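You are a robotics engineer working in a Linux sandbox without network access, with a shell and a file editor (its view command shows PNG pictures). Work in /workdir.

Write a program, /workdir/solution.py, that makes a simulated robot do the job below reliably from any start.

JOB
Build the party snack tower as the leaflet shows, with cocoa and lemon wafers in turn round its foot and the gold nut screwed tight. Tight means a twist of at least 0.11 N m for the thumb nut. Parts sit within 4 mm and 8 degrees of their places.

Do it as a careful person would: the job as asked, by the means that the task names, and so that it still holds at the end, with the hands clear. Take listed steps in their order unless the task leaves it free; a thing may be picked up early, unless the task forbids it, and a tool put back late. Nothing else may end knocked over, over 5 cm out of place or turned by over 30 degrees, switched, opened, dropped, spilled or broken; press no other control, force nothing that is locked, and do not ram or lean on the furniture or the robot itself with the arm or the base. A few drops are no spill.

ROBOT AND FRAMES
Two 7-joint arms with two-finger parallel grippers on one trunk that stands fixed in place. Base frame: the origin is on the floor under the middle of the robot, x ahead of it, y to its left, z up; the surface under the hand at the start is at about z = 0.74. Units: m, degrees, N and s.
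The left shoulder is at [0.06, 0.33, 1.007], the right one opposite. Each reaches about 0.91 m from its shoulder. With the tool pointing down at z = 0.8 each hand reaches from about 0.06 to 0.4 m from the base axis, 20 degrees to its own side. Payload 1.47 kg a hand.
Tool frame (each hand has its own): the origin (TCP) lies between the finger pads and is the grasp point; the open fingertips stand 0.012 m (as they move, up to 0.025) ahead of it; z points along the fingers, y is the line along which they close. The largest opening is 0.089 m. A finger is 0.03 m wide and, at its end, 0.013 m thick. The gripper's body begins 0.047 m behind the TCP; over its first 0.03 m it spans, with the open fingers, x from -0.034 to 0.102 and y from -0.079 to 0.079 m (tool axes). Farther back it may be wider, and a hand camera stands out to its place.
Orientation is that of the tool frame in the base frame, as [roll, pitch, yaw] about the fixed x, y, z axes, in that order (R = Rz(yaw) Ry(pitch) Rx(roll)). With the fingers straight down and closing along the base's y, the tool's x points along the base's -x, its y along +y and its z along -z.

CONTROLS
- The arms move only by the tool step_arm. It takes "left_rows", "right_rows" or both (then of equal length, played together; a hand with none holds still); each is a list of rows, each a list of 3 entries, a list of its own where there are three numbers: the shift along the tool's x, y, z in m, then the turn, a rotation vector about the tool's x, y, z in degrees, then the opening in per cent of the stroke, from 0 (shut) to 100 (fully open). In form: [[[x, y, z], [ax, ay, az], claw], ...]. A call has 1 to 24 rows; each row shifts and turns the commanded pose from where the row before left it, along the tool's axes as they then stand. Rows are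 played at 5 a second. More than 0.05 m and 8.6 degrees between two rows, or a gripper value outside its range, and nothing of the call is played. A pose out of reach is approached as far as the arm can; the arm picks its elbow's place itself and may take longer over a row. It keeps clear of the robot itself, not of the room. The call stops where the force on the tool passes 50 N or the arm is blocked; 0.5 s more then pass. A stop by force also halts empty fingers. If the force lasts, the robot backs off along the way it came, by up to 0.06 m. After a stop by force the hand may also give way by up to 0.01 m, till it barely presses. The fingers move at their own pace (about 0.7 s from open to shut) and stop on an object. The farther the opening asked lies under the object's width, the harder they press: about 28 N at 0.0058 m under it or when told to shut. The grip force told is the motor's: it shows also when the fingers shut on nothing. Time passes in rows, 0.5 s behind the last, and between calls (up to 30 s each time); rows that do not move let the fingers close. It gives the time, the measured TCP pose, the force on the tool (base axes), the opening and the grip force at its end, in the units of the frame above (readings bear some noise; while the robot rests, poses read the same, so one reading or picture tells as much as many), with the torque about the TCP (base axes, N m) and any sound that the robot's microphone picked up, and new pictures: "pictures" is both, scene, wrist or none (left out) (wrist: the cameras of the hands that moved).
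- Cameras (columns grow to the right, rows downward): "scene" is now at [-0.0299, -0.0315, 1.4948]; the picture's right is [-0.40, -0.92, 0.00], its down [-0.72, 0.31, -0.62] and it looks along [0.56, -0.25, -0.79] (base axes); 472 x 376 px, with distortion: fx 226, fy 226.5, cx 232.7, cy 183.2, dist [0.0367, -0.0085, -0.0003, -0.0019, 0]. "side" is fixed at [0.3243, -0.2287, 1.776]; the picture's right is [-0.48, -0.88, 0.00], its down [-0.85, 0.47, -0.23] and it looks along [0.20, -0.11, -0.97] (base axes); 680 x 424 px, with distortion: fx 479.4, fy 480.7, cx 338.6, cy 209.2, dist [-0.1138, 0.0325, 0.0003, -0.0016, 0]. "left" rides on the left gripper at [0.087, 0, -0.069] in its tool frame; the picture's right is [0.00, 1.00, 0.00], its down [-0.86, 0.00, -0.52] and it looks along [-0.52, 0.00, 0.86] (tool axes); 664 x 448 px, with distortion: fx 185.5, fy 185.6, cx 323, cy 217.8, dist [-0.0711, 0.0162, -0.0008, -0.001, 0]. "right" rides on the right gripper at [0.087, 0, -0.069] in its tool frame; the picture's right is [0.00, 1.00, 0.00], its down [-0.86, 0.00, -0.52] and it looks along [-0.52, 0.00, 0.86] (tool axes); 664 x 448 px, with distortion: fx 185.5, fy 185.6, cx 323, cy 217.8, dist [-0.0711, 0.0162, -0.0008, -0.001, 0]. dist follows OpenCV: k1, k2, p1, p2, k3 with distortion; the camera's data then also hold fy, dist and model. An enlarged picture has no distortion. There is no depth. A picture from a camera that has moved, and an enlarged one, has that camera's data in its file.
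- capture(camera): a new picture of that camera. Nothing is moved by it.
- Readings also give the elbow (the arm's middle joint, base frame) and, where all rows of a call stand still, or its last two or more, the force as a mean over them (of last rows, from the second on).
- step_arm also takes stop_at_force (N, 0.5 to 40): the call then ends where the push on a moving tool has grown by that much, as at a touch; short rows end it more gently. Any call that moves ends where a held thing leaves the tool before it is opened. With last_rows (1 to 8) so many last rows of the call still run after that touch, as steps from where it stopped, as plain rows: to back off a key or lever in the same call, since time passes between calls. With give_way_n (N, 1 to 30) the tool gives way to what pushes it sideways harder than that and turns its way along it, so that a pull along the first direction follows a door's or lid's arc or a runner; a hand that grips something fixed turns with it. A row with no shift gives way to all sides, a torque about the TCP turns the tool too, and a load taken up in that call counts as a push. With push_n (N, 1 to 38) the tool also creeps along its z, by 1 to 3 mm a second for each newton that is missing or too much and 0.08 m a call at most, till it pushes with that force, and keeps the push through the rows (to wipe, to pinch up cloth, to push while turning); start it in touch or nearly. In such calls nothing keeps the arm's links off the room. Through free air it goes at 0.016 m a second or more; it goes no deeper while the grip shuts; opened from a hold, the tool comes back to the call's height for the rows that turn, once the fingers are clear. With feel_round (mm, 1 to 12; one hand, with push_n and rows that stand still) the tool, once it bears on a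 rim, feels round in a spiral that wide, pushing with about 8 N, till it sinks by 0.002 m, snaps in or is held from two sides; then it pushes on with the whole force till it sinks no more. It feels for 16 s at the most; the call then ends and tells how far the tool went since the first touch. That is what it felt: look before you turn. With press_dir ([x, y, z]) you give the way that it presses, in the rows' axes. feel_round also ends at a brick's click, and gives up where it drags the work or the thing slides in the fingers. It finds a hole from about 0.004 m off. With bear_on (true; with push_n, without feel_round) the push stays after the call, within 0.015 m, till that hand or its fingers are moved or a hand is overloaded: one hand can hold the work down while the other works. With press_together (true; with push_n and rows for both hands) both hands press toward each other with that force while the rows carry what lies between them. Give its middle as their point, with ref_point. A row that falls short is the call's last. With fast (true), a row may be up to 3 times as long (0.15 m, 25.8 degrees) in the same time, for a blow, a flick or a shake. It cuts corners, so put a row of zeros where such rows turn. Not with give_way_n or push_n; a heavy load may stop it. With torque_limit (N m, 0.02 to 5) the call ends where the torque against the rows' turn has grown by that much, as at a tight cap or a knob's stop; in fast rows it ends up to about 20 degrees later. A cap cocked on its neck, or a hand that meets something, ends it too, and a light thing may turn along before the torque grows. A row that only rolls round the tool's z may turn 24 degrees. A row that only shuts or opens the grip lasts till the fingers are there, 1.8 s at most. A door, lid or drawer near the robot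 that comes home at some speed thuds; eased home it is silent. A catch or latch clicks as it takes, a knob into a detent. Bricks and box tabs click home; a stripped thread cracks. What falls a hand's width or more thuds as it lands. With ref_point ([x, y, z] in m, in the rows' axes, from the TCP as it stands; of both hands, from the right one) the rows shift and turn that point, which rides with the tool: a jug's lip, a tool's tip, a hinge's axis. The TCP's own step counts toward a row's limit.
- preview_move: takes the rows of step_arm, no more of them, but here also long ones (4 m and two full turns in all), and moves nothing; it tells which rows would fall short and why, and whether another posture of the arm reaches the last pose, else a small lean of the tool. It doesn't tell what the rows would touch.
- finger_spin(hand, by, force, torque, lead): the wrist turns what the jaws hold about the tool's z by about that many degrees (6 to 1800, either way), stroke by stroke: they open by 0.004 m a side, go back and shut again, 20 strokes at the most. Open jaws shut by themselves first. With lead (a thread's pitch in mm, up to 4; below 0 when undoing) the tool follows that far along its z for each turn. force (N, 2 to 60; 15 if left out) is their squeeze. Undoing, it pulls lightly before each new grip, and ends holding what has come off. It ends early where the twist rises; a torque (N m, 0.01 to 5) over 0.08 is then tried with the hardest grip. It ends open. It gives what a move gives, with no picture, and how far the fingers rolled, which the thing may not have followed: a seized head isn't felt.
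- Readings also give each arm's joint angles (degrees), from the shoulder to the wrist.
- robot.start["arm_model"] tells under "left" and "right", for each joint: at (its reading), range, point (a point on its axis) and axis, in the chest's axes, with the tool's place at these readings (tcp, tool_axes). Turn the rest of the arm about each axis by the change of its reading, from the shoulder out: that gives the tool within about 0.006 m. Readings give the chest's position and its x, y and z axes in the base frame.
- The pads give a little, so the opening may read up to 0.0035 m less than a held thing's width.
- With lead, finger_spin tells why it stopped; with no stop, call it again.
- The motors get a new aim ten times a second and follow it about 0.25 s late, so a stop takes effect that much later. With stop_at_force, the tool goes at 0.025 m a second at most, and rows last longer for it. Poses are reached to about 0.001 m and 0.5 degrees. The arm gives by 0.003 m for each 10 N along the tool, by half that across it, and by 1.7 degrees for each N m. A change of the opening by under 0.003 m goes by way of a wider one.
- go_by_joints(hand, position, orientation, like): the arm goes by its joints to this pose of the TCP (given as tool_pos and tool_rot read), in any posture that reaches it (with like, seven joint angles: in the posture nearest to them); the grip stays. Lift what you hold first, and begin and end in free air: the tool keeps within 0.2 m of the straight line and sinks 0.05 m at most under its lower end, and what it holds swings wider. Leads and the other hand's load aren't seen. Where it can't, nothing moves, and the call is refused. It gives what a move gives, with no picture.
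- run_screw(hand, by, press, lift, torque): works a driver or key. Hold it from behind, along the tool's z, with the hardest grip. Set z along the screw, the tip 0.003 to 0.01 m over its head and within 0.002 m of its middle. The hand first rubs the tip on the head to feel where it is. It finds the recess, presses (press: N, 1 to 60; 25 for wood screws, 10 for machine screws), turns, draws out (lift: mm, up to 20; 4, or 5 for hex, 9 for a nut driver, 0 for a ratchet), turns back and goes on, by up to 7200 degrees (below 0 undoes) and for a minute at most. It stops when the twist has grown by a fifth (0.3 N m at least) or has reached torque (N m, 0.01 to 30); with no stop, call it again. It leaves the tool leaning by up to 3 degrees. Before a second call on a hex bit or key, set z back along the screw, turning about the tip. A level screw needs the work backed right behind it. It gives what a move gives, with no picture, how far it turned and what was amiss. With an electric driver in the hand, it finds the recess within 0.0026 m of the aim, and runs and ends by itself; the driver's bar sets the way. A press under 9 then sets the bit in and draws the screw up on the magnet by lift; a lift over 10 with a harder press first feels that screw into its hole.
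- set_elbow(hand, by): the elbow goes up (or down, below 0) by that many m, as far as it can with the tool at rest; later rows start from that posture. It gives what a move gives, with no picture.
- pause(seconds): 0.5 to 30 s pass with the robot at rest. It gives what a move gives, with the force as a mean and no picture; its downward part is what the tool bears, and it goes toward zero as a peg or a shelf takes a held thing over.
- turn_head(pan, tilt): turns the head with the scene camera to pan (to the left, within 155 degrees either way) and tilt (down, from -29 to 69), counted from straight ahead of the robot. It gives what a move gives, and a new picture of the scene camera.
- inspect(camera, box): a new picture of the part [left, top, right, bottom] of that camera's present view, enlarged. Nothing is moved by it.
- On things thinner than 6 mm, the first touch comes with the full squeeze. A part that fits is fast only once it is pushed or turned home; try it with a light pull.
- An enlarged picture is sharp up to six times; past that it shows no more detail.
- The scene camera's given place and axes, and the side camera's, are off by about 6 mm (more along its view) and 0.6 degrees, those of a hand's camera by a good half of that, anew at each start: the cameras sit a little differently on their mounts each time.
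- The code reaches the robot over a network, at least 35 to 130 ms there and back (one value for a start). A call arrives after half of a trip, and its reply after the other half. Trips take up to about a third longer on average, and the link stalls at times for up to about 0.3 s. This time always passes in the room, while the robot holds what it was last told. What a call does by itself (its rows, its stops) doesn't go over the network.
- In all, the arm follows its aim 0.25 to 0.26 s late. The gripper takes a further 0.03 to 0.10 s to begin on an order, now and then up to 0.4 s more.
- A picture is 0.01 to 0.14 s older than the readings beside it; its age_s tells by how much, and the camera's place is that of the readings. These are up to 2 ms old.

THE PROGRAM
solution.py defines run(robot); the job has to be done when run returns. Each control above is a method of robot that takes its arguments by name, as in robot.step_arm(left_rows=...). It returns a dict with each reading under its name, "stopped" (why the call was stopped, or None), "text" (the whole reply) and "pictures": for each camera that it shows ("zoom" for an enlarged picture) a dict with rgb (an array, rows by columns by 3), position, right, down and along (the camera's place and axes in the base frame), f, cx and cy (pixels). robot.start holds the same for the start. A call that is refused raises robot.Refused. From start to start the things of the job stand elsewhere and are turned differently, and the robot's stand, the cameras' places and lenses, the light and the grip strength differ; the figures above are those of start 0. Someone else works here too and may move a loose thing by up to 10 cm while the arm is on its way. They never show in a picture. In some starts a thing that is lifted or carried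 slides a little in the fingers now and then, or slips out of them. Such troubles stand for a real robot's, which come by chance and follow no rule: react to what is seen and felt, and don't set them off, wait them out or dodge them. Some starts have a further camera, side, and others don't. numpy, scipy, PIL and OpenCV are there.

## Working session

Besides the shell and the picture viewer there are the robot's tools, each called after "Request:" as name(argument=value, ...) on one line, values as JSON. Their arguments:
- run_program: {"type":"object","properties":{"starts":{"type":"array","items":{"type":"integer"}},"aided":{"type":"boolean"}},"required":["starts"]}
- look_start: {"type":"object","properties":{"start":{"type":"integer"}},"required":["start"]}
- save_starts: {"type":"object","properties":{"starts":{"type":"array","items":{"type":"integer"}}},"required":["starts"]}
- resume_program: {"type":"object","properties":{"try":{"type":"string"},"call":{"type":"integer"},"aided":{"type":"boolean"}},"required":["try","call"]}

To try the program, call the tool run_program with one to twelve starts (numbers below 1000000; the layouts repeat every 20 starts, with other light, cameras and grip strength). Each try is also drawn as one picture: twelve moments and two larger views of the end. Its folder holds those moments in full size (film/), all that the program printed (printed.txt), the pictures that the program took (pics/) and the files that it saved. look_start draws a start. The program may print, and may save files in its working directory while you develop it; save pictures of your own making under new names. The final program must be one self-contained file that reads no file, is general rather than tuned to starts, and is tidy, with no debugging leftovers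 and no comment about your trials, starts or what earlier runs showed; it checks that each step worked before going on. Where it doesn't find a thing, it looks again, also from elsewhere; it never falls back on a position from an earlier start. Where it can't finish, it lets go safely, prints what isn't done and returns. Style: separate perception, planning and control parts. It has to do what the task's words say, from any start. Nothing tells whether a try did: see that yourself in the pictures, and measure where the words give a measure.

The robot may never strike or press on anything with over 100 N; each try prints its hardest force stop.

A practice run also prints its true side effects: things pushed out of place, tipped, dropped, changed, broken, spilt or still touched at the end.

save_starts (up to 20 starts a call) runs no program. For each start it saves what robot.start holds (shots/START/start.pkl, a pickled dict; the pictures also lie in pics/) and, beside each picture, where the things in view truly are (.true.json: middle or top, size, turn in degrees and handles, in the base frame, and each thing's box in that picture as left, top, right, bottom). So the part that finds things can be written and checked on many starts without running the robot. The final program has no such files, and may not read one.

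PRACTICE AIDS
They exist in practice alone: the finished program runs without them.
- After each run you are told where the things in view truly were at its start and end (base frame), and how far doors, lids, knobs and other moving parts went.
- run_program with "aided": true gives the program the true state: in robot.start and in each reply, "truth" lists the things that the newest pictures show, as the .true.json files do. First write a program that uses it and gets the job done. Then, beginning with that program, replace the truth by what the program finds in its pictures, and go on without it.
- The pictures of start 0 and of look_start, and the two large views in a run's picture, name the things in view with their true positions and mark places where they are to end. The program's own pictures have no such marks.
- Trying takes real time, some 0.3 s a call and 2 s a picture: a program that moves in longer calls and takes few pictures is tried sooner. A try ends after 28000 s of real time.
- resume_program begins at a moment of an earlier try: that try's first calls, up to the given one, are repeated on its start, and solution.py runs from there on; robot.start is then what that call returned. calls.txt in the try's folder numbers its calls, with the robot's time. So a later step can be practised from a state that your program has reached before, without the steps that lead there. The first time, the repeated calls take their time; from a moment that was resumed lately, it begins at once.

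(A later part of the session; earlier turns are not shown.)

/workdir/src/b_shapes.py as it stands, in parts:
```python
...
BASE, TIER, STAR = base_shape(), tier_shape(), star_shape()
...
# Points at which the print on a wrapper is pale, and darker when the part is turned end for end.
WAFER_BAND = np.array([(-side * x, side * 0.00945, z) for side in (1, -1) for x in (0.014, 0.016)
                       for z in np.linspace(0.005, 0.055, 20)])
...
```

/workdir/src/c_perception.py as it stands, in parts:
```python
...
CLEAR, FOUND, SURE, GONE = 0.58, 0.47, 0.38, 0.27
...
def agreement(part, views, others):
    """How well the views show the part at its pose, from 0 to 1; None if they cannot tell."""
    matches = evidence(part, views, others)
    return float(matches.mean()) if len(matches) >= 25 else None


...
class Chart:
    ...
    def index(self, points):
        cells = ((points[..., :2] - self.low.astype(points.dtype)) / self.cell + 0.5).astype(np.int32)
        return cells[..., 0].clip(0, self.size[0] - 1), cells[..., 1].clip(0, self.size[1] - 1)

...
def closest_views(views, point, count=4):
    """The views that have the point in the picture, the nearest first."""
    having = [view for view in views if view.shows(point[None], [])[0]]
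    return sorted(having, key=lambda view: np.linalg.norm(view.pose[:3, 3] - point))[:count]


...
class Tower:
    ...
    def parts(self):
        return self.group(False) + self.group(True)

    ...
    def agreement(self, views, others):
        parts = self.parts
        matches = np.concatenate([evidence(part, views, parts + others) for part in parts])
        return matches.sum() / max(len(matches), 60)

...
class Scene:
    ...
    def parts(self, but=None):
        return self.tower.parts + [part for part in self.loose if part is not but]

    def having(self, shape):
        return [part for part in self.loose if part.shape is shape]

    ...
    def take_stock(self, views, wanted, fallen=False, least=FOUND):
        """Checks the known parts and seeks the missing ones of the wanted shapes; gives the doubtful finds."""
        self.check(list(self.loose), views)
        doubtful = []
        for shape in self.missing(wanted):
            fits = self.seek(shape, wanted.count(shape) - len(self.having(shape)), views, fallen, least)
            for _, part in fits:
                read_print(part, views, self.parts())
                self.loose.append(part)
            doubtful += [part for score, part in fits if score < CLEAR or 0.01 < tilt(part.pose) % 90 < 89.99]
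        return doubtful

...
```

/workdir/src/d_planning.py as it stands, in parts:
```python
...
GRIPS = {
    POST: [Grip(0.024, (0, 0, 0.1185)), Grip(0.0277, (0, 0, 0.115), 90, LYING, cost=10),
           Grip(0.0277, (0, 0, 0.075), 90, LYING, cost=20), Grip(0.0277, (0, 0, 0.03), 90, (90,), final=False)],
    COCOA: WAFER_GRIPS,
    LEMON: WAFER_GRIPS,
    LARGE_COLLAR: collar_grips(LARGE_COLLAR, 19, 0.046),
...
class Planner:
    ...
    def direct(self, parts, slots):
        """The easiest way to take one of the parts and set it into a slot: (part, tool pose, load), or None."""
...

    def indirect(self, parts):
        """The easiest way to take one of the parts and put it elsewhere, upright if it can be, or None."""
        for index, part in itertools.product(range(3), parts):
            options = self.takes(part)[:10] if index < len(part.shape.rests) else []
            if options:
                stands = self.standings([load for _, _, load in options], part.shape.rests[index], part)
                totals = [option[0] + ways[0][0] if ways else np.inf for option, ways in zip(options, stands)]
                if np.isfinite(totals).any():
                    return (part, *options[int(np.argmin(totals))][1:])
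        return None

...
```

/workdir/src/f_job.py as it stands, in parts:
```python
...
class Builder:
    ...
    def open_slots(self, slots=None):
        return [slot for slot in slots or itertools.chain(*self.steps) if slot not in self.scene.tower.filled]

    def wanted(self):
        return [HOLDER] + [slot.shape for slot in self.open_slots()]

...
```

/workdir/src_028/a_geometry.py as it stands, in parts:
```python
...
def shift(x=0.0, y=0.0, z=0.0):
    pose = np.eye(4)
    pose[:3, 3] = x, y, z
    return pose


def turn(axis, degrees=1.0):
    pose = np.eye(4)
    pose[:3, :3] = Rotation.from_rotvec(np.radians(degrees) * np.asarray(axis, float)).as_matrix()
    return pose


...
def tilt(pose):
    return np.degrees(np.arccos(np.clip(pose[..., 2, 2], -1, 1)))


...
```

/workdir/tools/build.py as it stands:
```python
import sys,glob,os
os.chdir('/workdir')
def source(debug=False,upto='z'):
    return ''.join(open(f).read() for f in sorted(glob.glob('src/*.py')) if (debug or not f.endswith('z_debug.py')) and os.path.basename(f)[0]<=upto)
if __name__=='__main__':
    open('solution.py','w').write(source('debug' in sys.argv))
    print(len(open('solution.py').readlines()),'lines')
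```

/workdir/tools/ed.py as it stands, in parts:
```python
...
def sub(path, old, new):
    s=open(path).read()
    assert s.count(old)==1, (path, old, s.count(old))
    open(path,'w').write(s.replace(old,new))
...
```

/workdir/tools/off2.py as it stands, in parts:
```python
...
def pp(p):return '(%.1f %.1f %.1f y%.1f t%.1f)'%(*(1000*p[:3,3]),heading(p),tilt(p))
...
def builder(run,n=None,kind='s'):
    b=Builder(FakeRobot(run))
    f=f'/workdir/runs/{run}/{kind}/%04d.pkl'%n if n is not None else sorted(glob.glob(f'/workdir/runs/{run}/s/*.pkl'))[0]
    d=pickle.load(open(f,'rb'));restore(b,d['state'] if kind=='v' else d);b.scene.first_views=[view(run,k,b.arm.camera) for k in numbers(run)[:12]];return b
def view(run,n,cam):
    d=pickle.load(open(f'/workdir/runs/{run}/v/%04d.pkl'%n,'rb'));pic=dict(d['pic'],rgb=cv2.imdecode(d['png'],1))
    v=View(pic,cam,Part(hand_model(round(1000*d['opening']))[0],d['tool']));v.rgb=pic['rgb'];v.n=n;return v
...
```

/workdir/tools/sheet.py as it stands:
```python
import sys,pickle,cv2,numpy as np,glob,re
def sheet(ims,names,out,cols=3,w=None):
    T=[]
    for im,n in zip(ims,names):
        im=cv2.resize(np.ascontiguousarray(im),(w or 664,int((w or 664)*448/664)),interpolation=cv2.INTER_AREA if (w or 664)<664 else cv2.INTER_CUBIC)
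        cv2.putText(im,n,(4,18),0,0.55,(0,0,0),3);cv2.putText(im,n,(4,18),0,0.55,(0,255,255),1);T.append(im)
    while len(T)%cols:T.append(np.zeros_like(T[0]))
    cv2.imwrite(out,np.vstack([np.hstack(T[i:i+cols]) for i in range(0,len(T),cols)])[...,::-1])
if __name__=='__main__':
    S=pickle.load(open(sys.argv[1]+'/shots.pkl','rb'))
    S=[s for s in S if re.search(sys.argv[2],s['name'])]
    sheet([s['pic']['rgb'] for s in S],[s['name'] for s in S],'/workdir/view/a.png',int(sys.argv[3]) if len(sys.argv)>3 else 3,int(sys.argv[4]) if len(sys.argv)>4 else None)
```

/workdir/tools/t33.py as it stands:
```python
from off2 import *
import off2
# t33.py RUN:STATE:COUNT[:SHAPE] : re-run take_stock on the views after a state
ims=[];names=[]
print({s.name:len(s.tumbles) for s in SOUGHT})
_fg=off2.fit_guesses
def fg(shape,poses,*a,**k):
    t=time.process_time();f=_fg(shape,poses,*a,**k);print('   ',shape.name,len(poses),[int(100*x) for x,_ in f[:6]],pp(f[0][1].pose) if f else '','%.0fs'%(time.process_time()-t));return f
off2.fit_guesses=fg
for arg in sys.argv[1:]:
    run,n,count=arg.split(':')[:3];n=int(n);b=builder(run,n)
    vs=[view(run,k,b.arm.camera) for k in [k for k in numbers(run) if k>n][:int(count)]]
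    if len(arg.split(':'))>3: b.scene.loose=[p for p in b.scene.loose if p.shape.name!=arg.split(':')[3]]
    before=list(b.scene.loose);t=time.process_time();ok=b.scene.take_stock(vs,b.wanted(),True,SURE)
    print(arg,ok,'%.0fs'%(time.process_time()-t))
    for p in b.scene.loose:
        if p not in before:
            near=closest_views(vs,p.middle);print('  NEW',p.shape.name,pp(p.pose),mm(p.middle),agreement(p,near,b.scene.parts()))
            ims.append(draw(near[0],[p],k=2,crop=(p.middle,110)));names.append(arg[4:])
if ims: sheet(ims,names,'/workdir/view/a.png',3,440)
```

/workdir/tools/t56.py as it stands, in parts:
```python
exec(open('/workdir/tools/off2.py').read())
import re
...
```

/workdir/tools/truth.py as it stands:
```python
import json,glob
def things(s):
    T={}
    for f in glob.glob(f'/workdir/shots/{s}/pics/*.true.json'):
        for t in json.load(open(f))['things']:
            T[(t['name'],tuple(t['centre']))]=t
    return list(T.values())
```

View /workdir/view/a.png

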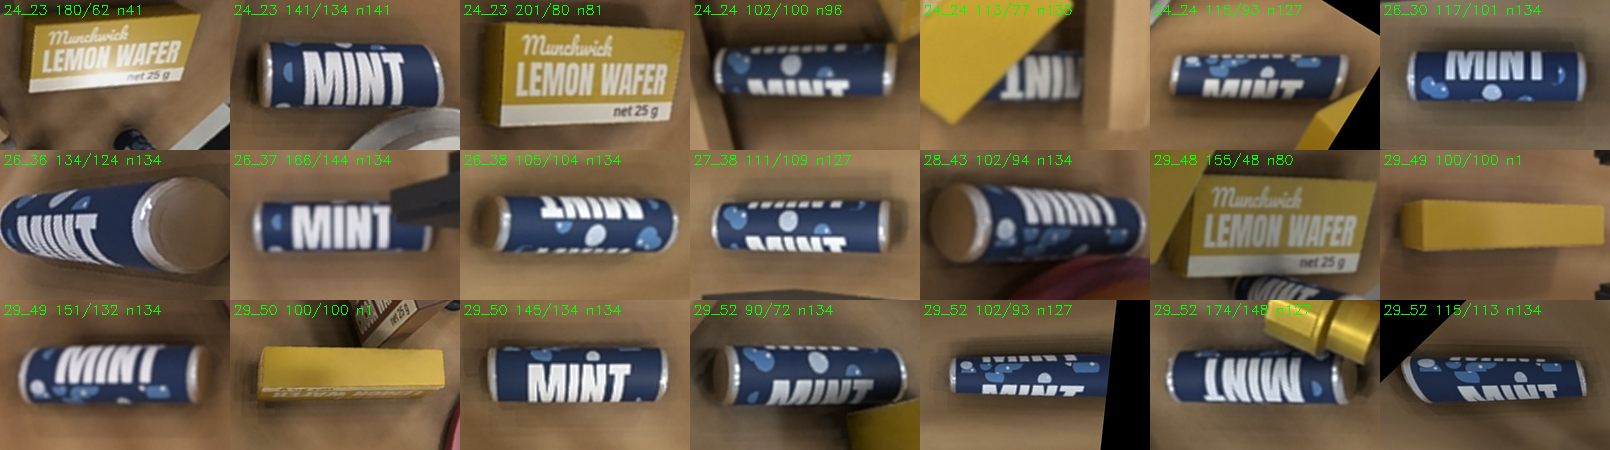

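```bash
cd /workdir; export OMP_NUM_THREADS=1; grep -n -A30 "#665" runs/029_start48/log.txt | head -60; ls runs/029_start48/s | tail -8; cd tools; time python3 t33.py 029_start48:665:2 029_start48:665:4 029_start48:665:8
```

```text
1012:  #665 t1550 step_1 z1.0037 e[-0.4 0.5 -0.1] r[0.0 -0.1 0.1] F[-0.2, -0.1, 0.6] Tz0.05 w0.0000 
1013:MISHAP #665 the star has slipped out of the fingers
1014-STATE 665 t1550
1015-  #666 t1553 go_by z1.0246 e[-0.3 -0.4 0.1] r F[-0.8, 0.2, -0.3] Tz0.03 w0.0000 
1016-  #667 t1554 step_1 z1.0246 e[0.1 -0.3 0.1] r[0.1 0.3 -0.0] F[-0.2, 0.1, 0.7] Tz0.02 w0.0890 
1017-  #668 t1555 pause z1.0245 e[0.0 -0.3 0.0] r[0.1 0.3 -0.0] F[-0.5, -0.1, 0.9] Tz-0.01 w0.0890 
1018-  look #669 f259
1019-  #670 t1557 go_by z1.0242 e[-0.1 1.0 -0.3] r F[-0.1, 0.4, -0.2] Tz-0.01 w0.0890 
1020-  #671 t1558 pause z1.0241 e[0.0 0.5 -0.4] r[0.0 -0.1 -0.1] F[0.1, -0.2, 0.4] Tz-0.02 w0.0890 
1021-  look #672 f256
1022-   tower 55 (356.2 -185.6 738.6 y6.3 t0.0) moved [0.1 1.3 -0.4] lean [0.5 0.0 -0.5]
1023-   check hol:61(0.2)
1024-   fits star 0 0 0 0 0 0 0 0 0 (598.5 -425.4 744.0 y105.2 t0.0)
1025-   fits star 35 27 20 11 (510.5 -348.8 743.5 y73.9 t0.0)
1026-   fits star 35 34 30 29 27 26 23 22 20 (503.2 -391.8 763.6 y86.9 t8.3)
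1027-FOUND star (510.7 -352.6 763.8 y88.5 t6.9)40 2
1028-STOCK missing [] 60s
1029-  #673 t1591 go_by z0.9585 e[0.4 0.1 -0.5] r F[0.1, -0.8, 0.0] Tz-0.05 w0.0890 
1030-  #674 t1592 pause z0.9587 e[0.3 0.5 -0.3] r[0.1 0.0 -0.0] F[-0.1, -0.7, 0.2] Tz-0.03 w0.0890 
1031-  look #675 f325
1032-  #676 t1596 go_by z0.9584 e[0.2 -0.2 -0.6] r F[0.7, 0.2, -0.9] Tz0.01 w0.0890 
1033-  #677 t1597 pause z0.9585 e[-0.0 -0.2 -0.5] r[-0.2 -0.2 0.2] F[0.0, 0.6, 0.4] Tz0.02 w0.0890 
1034-  look #678 f417
1035-  #679 t1600 go_by z0.9593 e[-0.0 -0.2 0.3] r F[-0.7, 0.0, -0.6] Tz-0.01 w0.0890 
1036-  #680 t1601 pause z0.9593 e[0.1 -0.2 0.3] r[-0.1 -0.0 0.1] F[-0.1, 0.7, 0.2] Tz-0.01 w0.0890 
1037-  look #681 f325
1038-   check hol:63(0.2)
1039-   fits star 0 0 0 0 0 0 0 0 0 (584.9 -426.5 744.0 y-133.8 t0.0)
1040-   fits star 26 12 10 6 (507.4 -319.0 742.8 y-0.1 t90.0)
1041-   fits star 28 23 19 19 16 15 14 14 13 (507.7 -319.2 742.6 y-3.2 t73.7)
1042-FOUND star 5
1043-STOCK missing ['star'] 66s
0628.pkl
0635.pkl
0653.pkl
0661.pkl
0665.pkl
0723.pkl
0781.pkl
0839.pkl
{'upper tier': 3, 'large collar': 3, 'small collar': 3, 'lemon wafer': 14, 'cocoa wafer': 14, 'mint roll': 7, 'nut': 10, 'holder': 5, 'star': 22, 'post': 9}
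    star 18 [0, 0, 0, 0, 0, 0] (598.5 -425.4 744.0 y105.2 t0.0) 1s
    star 13 [57, 47, 47, 46, 43, 42] (507.5 -318.6 742.7 y-93.3 t74.8) 0s
    star 90 [68, 64, 63, 61, 61, 57] (511.6 -366.5 819.8 y89.7 t161.3) 3s
029_start48:665:2 [<off2.Part object at 0x7f8d72458b90>] 144s
  NEW star (511.6 -366.5 819.8 y89.7 t161.3) [505.3 -378.7 779.2] 0.6851503924224912
    star 18 [0, 0, 0, 0, 0, 0] (598.7 -426.7 744.0 y105.0 t0.0) 2s
    star 8 [64, 44, 42, 27, 24, 17] (507.4 -318.6 742.7 y-93.6 t74.8) 1s
029_start48:665:4 [<off2.Part object at 0x7f8d7243cc50>] 26s
  NEW star (507.4 -318.6 742.7 y-93.6 t74.8) [504.8 -360.0 753.9] 0.6419902911369686
    star 18 [0, 0, 0, 0, 0, 0] (584.9 -426.4 744.0 y-133.7 t0.0) 1s
    star 5 [70, 44, 27, 25, 7] (507.5 -318.6 742.7 y-93.7 t74.8) 0s
029_start48:665:8 [<off2.Part object at 0x7f8d7244e150>] 25s
  NEW star (507.5 -318.6 742.7 y-93.7 t74.8) [504.9 -359.9 753.9] 0.7000524860654672
real	3m16.428s
user	3m7.038s
sys	0m10.448s
```

View /workdir/view/a.png

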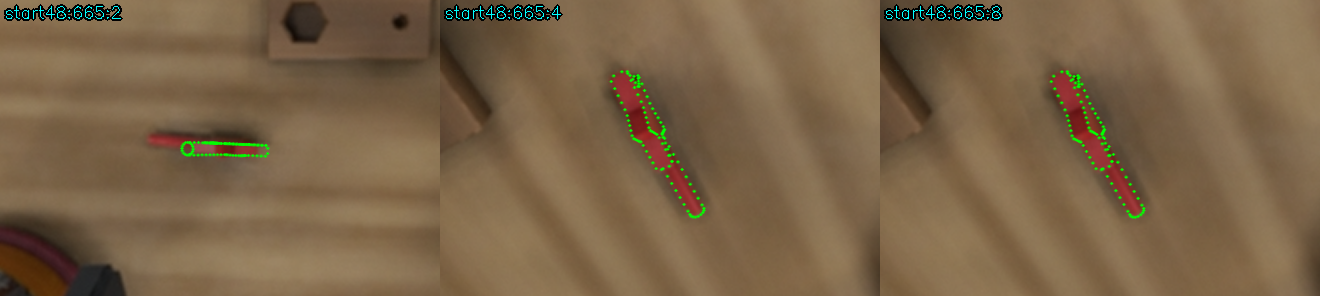

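```bash
cd /workdir; export OMP_NUM_THREADS=1; cat > tools/t57.py <<'EOF'
exec(open('/workdir/tools/off2.py').read())
run='029_start48'; b=builder(run,665)
vs=[view(run,k,b.arm.camera) for k in (669,672,675,678,681)]
t=time.process_time(); print(b.scene.take_stock(vs,b.wanted(),True), time.process_time()-t)
p=b.scene.having(STAR)[0]; print(pp(p.pose), agreement(p,closest_views(vs,p.middle),b.scene.parts()))
slots=b.open_slots(b.steps[-1])
def report(p):
    c=b.planner.direct([p],slots); k='direct'
    if c is None: c=b.planner.indirect([p]); k='indirect'
    return 'NONE' if c is None else '%s g%d tilt%d'%(k,GRIPS[STAR].index(c[2].grip),180-tilt(c[1]))
print(report(p))
for r,rest in enumerate(STAR.rests[1:],1):
    out=[]
    for yaw in range(0,360,45):
        p.pose=shift(0.5,-0.36,b.scene.table)@turn(Z,yaw)@rest
        out.append(report(p))
    print(r,out)
EOF
python3 tools/t57.py
```

```text
[<__main__.Part object at 0x7ff3b61c6f90>] 23.812579348
(507.5 -318.6 742.7 y-93.7 t74.8) 0.7000524860654672
direct g0 tilt14
1 ['direct g1 tilt54', 'direct g1 tilt54', 'indirect g1 tilt0', 'direct g1 tilt54', 'direct g1 tilt54', 'indirect g1 tilt0', 'indirect g1 tilt0', 'direct g1 tilt54']
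2 ['direct g0 tilt14', 'direct g0 tilt14', 'direct g0 tilt14', 'direct g0 tilt14', 'indirect g0 tilt15', 'direct g0 tilt29', 'direct g0 tilt14', 'direct g0 tilt14']
3 ['NONE', 'indirect g0 tilt53', 'indirect g0 tilt53', 'NONE', 'NONE', 'indirect g0 tilt53', 'indirect g0 tilt53', 'indirect g0 tilt53']
```

```bash
cd /workdir; export OMP_NUM_THREADS=1; cat > /tmp/e.py <<'EOF'
from ed import *
sub(C,"doubtful += [part for score, part in fits if score < CLEAR or 0.01 < tilt(part.pose) % 90 < 89.99]","doubtful += [part for score, part in fits if score < CLEAR or tilt(part.pose) > 0.01]")
sub(B,"side * 0.00945","side * 0.00953")
EOF
cd tools; PYTHONPATH=. python3 /tmp/e.py; cat t40.py; cat build.py; cat ends.py; cat lg.sh; cat ../src/z_debug.py
```

```text
from off2 import *
import off2,re
# survey regression: t40.py RUN... ; prints errors against the truth
NAMES={'six-sided post':'post','large gold collar':'large collar'}
verbose='-v' in sys.argv
if verbose:
    _fg=off2.fit_guesses
    def fg(shape,poses,*a,**k):
        f=_fg(shape,poses,*a,**k)
        if shape in (HOLDER,STAR,POST): print('   ',shape.name,[pp(p) for p in poses[:4]],[int(100*x) for x,_ in f[:6]],pp(f[0][1].pose) if f else '')
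        return f
    off2.fit_guesses=fg
def survey_views(run):
    log=open(f'/workdir/runs/{run}/log.txt').read();ns=[int(n) for n in re.findall(r'look #(\d+)',log[:log.index('STOCK')])]
    b=builder(run);vs=[view(run,n,b.arm.camera) for n in ns]
    return b,[v for v in vs if v.mount[2,3]>1.1]
if __name__=='__main__':
  ims=[];names=[]
  for run in [a for a in sys.argv[1:] if a[0]!='-']:
    b,vs=survey_views(run);s=b.scene;s.loose=[];s.tower.filled=[];s.first_views=vs;t=time.process_time()
    T=things(int(run.split('start')[1])%20)
    doubt=s.take_stock(vs,b.wanted());out=[]
    post=[x for x in T if 'post' in x['name']][0]
    for p in s.loose:
        sc=agreement(p,closest_views(vs,p.middle),s.parts(but=p))
        cand=[x['centre'] for x in T if NAMES.get(x['name'],x['name'])==p.shape.name]
        if p.shape is HOLDER: cand=[np.array(post['centre'])+[0,-0.03,0]]
        if p.shape is STAR: cand=[np.array(post['centre'])+[0,-0.065,0]]
        e=min([np.linalg.norm((np.array(c)-p.middle)[:2]) for c in cand]+[9]) if cand else 0
        if e>0.003 or sc<0.58 or p.shape is HOLDER: out.append('%s:%d(%.0f)'%(p.shape.name[:5],100*sc,1000*e))
    print(run,len(vs),'missing',[x.name for x in s.missing(b.wanted())],' '.join(out),'%.0fs'%(time.process_time()-t),flush=True)
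    if '-p' in sys.argv:
        c=np.array(post['centre'])+[0,-0.03,-0.07]
        for v in closest_views(vs,c)[:3]: ims.append(draw(v,[],k=3,crop=(c,75)));names.append(run)
  if ims: sheet(ims,names,'/workdir/view/a.png',3,450)
import sys,glob,os
os.chdir('/workdir')
def source(debug=False,upto='z'):
    return ''.join(open(f).read() for f in sorted(glob.glob('src/*.py')) if (debug or not f.endswith('z_debug.py')) and os.path.basename(f)[0]<=upto)
if __name__=='__main__':
    open('solution.py','w').write(source('debug' in sys.argv))
    print(len(open('solution.py').readlines()),'lines')
import cv2, glob, sys, numpy as np
ims=[]
for r in sys.argv[1:]:
    f=sorted(glob.glob('runs/%s/pics/*zoom*.png'%r))
    for g in f[-4:-2]:
        im=cv2.resize(cv2.imread(g),(480,324),interpolation=cv2.INTER_AREA); cv2.putText(im,r,(5,20),0,0.6,(0,255,0),2); ims.append(im)
while len(ims)%4: ims.append(ims[0]*0)
cv2.imwrite('view/a.png',np.vstack([np.hstack(ims[i:i+4]) for i in range(0,len(ims),4)]))
#!/bin/bash
# summary of a run's log
for r in "$@"; do echo "== $r"; grep -E '^(CAL|STOCK|PICK|INSERT|EXAM|MISHAP|FOUND|LAY|RAKE|DROPTEST|GIVEUP|END|Trace|NUT|[A-Za-z]*Error)|   load' /workdir/runs/$r/log.txt | sed -E 's/ wafer//; s/^   //' | cut -c1-130; done


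# ---------------- development only ----------------
import pickle, time, os, traceback, json
class D:
    n = 0; log = None; views = []; b = None; t = 0
CFG = json.load(open('/workdir/dev/cfg.json'))
SH = {s.name: s for s in SOUGHT + (BASE,)}
def say(*a): print(*a, file=D.log, flush=True)
def pp(p): return '(%.1f %.1f %.1f y%.1f t%.1f)' % (*(1000 * p[:3, 3]), heading(p), tilt(p))
def mm(v): return '[' + ' '.join('%.1f' % (1000 * x) for x in v) + ']'
def dg(v): return '[' + ' '.join('%.1f' % x for x in v) + ']'
def wrap(owner, name):
    def deco(f):
        old = getattr(owner, name) if owner else globals()[name]
        new = lambda *a, **k: f(old, *a, **k)
        setattr(owner, name, new) if owner else globals().__setitem__(name, new)
    return deco
@wrap(Arm, 'call')
def _(old, self, control, **k):
    try: r = old(self, control, **k)
    except Mishap as m: say('REFUSED', str(m)[:150], np.round(k.get('like', 0)), self.reading('joint angles')); raise
    D.n += 1; D.t = r.get('time', D.t)
    extra = ' | '.join(l[:110] for l in r['text'].split('\n') if not l.startswith(('left_', 'right_', 'chest', 'head', 'time', 'right joints', 'left joints')) and 'as was asked' not in l)
    if control != 'inspect':
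        say('  #%d t%.0f %s%s z%.4f e%s r%s F%s Tz%.2f w%.4f %s%s' % (D.n, D.t, control[:5], len(k.get('right_rows', [])) or '', self.pose[2, 3], mm((self.pose - (self.aim if control != 'go_by_joints' else shift(*k['position'])))[:3, 3]), dg(rotation_between(self.aim, self.pose)) if control != 'go_by_joints' else '', self.reading('wrist_force'), self.reading('ft_torque')[2], self.reading('opening'), 'J7 %.0f ' % self.reading('joint angles')[6] * (control == 'finger_spin') + 'STOP ' * bool(r['stopped']), extra))
    else: D.pic = r['pictures']['zoom']
    return r
@wrap(Arm, 'look')
def _(old, self, points):
    v = old(self, points); v.rgb = D.pic['rgb']; v.n = D.n
    ok, buf = cv2.imencode('.png', v.rgb)
    pickle.dump(dict(n=D.n, png=buf, pic={k: x for k, x in D.pic.items() if k != 'rgb'}, tool=self.pose, opening=self.reading('opening'), state=state(D.b, False)), open('v/%04d.pkl' % D.n, 'wb'))
    say('  look #%d f%.0f' % (D.n, v.focal)); return v
def overlay(views, parts, tag):
    for v in views:
        im = cv2.resize(v.rgb, None, fx=1.5, fy=1.5, interpolation=cv2.INTER_CUBIC); keep, v.load = v.load, []
        for t in traces(parts + keep, [v], []):
            for u in t.pixels: cv2.circle(im, (int((u[0] * 1.5 + .25) * 16), int((u[1] * 1.5 + .25) * 16)), 13, (0, 255, 0), -1, cv2.LINE_AA, 4)
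        v.load = keep
        cv2.imwrite('o/%04d_%s.jpg' % (v.n, tag), im[..., ::-1], [1, 88])
def sc(x): return '--' if x is None else '%d' % (100 * x)
@wrap(None, 'fit_guesses')
def _(old, shape, *a, **k):
    f = old(shape, *a, **k); say('   fits', shape.name, ' '.join(sc(x) for x, _ in f[:9]), pp(f[0][1].pose) if f else ''); return f
@wrap(None, 'calibrate')
def _(old, cam, base, views, others):
    old(cam, base, views, others); say('CAL', len(views), mm(cam.correction[:3, 3]), np.round(rotation_between(np.eye(4), cam.correction), 2), pp(base.pose))
@wrap(None, 'follow_load')
def _(old, load, view, others):
    before = load.pose; s = old(load, view, others); m = np.zeros((1, 3))
    say('   load', sc(s), 'moved', mm((carry(load.pose, m) - carry(before, m))[0]), dg(rotation_between(inverse(before), inverse(load.pose)))); return s
@wrap(Tower, 'follow')
def _(old, self, views, others):
    before = self.pose.copy(); s = old(self, views, others)
    say('   tower', sc(s), pp(self.pose), 'moved', mm((self.pose - before)[:3, 3]), 'lean', dg(rotation_between(np.eye(4), self.lean))); return s
@wrap(Scene, 'follow_tower')
def _(old, self, views):
    r = old(self, views); overlay(views[-1:], self.tower.parts, 'tower'); return r
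@wrap(Scene, 'follow')
def _(old, self, part, views):
    before = part.middle; s = old(self, part, views); D.line.append('%s:%s(%.1f)' % (part.shape.name[:3], sc(s), 1000 * np.linalg.norm(part.middle - before))); return s
@wrap(Scene, 'check')
def _(old, self, parts, views):
    D.line = []; r = old(self, parts, views); say('   check', ' '.join(D.line))
    if len(views) == 1: overlay(views, self.parts(), 'check')
    return r
@wrap(Scene, 'take_stock')
def _(old, self, views, wanted, **k):
    t = time.process_time(); r = old(self, views, wanted, **k); say('STOCK missing', [s.name for s in SOUGHT if len(self.having(s)) < wanted.count(s)], '%.0fs' % (time.process_time() - t)); overlay(views, self.parts(), 'stock'); return r
@wrap(Scene, 'seek')
def _(old, self, shape, count, views, fallen, least):
    r = old(self, shape, count, views, fallen, least)
    if fallen: say('FOUND', shape.name, *[pp(p.pose) + sc(x) for x, p in r], len(views))
    return r
@wrap(Scene, 'examine')
def _(old, self, slot, views):
    p, ok = old(self, slot, views)
    if p is not None:
        e = inverse(self.tower.place_of(slot)) @ p.pose; m = slot.shape.middle
        say('EXAM', slot.shape.name, ok, mm(carry(e, m[None])[0] - m), 'tilt %.1f' % tilt(e))
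    else: say('EXAM', slot.shape.name, 'not seen')
    return p, ok
@wrap(Builder, 'pick')
def _(old, self, part, tool, load):
    say('PICK', part.shape.name, pp(part.pose), 'tool', pp(tool), 'w', load.grip.width, load.grip.final); return old(self, part, tool, load)
@wrap(Planner, 'lay_by')
def _(old, self, load, slots):
    t = time.process_time(); r = old(self, load, slots); say('LAY', pp(r), '%.0fs' % (time.process_time() - t)); return r
@wrap(Planner, 'raking')
def _(old, self, part):
    tool, way = old(self, part); say('RAKE', part.shape.name, pp(tool), mm(way)); return tool, way
@wrap(Builder, 'line_up')
def _(old, self, slots):
    slot, seat = old(self, slots); say('SEAT', pp(seat), 'tool', pp(seat @ inverse(self.arm.load.pose))); return slot, seat
for _name in ('insert', 'lower_round_wafers'):
    @wrap(Builder, _name)
    def _(old, self, slot, seat):
        n = D.n; r = old(self, slot, seat); say('INSERT', slot.shape.name, r, 'calls', D.n - n, mm((inverse(seat) @ self.arm.pose @ self.arm.load.pose)[:3, 3])); return r
def state(b, full=True):
    s, a = b.scene, b.arm; slots = sum(b.steps, []); L = a.load
    d = dict(n=D.n, table=s.table, pose=s.tower.pose.copy(), lean=s.tower.lean, filled=[slots.index(x) for x in s.tower.filled], loose=[(p.shape.name, p.pose) for p in s.loose], corr=a.camera.correction, wood=a.camera.wood, width=a.width, aim=a.aim, unsure=b.unsure, tight=b.tight,
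             load=L and (L.shape.name, L.pose, L.origin, GRIPS[L.shape].index(L.grip), L.tries))
    if full: d.update(bare=np.packbits(s.bare), backdrop=s.backdrop.astype(np.float16), readings={k: v for k, v in a.readings.items() if k not in ('pictures',)})
    return d
def restore(b, d):
    s, a = b.scene, b.arm; slots = sum(b.steps, [])
    s.table, s.tower.pose, s.tower.lean, s.tower.filled = d['table'], d['pose'], d['lean'], [slots[i] for i in d['filled']]
    s.loose = [Part(SH[n], p) for n, p in d['loose']]; a.camera.correction, a.camera.wood, a.width, a.aim, b.unsure, b.tight = d['corr'], d['wood'], d['width'], d['aim'], d['unsure'], d['tight']
    a.load = None
    if d['load']:
        n, pose, origin, g, tries = d['load']; a.load = Load(Part(SH[n], origin), np.eye(4), GRIPS[SH[n]][g]); a.load.pose, a.load.tries = pose, tries
    if 'bare' in d:
        s.bare = np.unpackbits(d['bare'])[:s.bare.size].reshape(s.bare.shape) > 0; s.backdrop = d['backdrop'].astype(np.float32); a.readings = d['readings']
@wrap(Builder, 'advance')
def _(old, self, step):
    pickle.dump(state(self), open('s/%04d.pkl' % D.n, 'wb')); say('STATE', D.n, 't%.0f' % D.t)
    try: old(self, step)
    except Mishap as m: say('MISHAP #%d' % D.n, m); raise
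@wrap(Builder, 'travel')
def _(old, self, goal):
    arm = self.arm; todo = CFG.get('drop', {})
    if arm.load is not None and todo.get(arm.load.shape.name, 0) > 0:
        todo[arm.load.shape.name] -= 1; rng = np.random.default_rng(int(1e6 * abs(self.scene.tower.pose[0, 3])) + D.n + CFG.get('seed', 0))
        share = max(0, rng.uniform(-0.3, 1.0)) if 'share' not in CFG else CFG['share']; h = rng.uniform(0.05, 0.1) if not share else rng.uniform(0.115, 0.14)
        say('DROPTEST', arm.load.shape.name, '%.2f %.2f' % (h, share))
        self.rise(h)
        if share: old(self, arm.kinematics.first_reached([shift(*k * share * (goal - arm.aim)[:2, 3], k * share * max(0, (goal - arm.aim)[2, 3])) @ arm.aim for k in (1, .5, 0)]))
        L, arm.load = arm.load, None
        arm.set_fingers(L.grip.wide + 0.01); arm.set_fingers(0); arm.load = L; arm.check_load()
    return old(self, goal)
def run(robot):
    D.log = open('log.txt', 'w')
    for d in 'vos': os.makedirs(d, exist_ok=True)
    resumed = robot.start['time'] > 1
    if resumed: robot.start = pickle.load(open('/workdir/runs/%s/start.pkl' % CFG['run'], 'rb'))
    pickle.dump(dict(robot.start), open('start.pkl', 'wb'))
    D.b = b = Builder(robot)
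    if 'pool' in CFG:
        rng = np.random.default_rng(int(np.sum(robot.start['pictures']['right']['rgb'][::7, ::7].astype(int))))
        CFG['drop'] = {str(n): 1 for n in rng.choice(CFG['pool'], CFG['count'], replace=False)}; say('DROPS', CFG['drop']); print('DROPS', list(CFG['drop']))
    try:
        try:
            if resumed:
                restore(b, pickle.load(open('/workdir/runs/%s/s/%04d.pkl' % (CFG['run'], CFG['call']), 'rb'))); D.n = CFG['call']
                for f in sorted(os.listdir('/workdir/runs/%s/v' % CFG['run']))[:12]:
                    d = pickle.load(open('/workdir/runs/%s/v/%s' % (CFG['run'], f), 'rb'))
                    b.scene.first_views.append(View(dict(d['pic'], rgb=cv2.imdecode(d['png'], 1)), b.arm.camera, Part(hand_model(round(1000 * d['opening']))[0], d['tool'])))
            else: b.survey()
            pickle.dump(state(b), open('s/%04d.pkl' % D.n, 'wb'))
            if CFG.get('exp'): exec(open('/workdir/dev/' + CFG['exp']).read(), dict(globals(), b=b)); return say('END')
            if 'steps' in CFG:
                for step in b.steps[:CFG['steps']]: b.build(step)
            else: b.finish()
        except Mishap as m: print('Giving up', m); say('GIVEUP', m)
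        b.withdraw()
        b.report() if CFG.get('steps', 99) > 8 else 0
    except Exception:
        say(traceback.format_exc()); print(traceback.format_exc()[-400:])
    say('END t%.0f' % D.t)
```

```bash
cd /workdir/tools; export OMP_NUM_THREADS=1; R=$(ls ../runs | grep -E '^02[89]_'); set -- $R; (python3 t40.py $1 $2 $3 $4 $5 $6 > /tmp/a1.txt 2>&1 &) ; python3 t40.py $7 $8 $9 ${10} ${11} ${12} > /tmp/a2.txt 2>&1; sleep 15; cat /tmp/a1.txt /tmp/a2.txt; cd ..; echo '{}' > dev/cfg.json; python3 tools/build.py; awk 'length>120' solution.py; grep -n "open(\|pickle\|/workdir" solution.py
```

```text
028_start39 9 missing [] holde:71(1) 28s
028_start42 9 missing [] holde:75(0) 26s
028_start43 9 missing [] upper:57(1) holde:64(1) 30s
028_start44 9 missing [] holde:76(0) 26s
028_start45 9 missing [] holde:74(0) 29s
028_start47 9 missing [] upper:55(1) holde:65(0) 33s
029_start48 9 missing [] upper:57(0) holde:61(0) 29s
029_start49 9 missing [] upper:57(0) holde:68(0) 29s
029_start50 9 missing [] holde:74(1) 27s
029_start51 10 missing [] upper:55(0) large:51(3) holde:66(0) post:50(1) 33s
029_start52 9 missing [] holde:72(0) 28s
029_start53 9 missing [] holde:70(1) 28s
1899 lines
```

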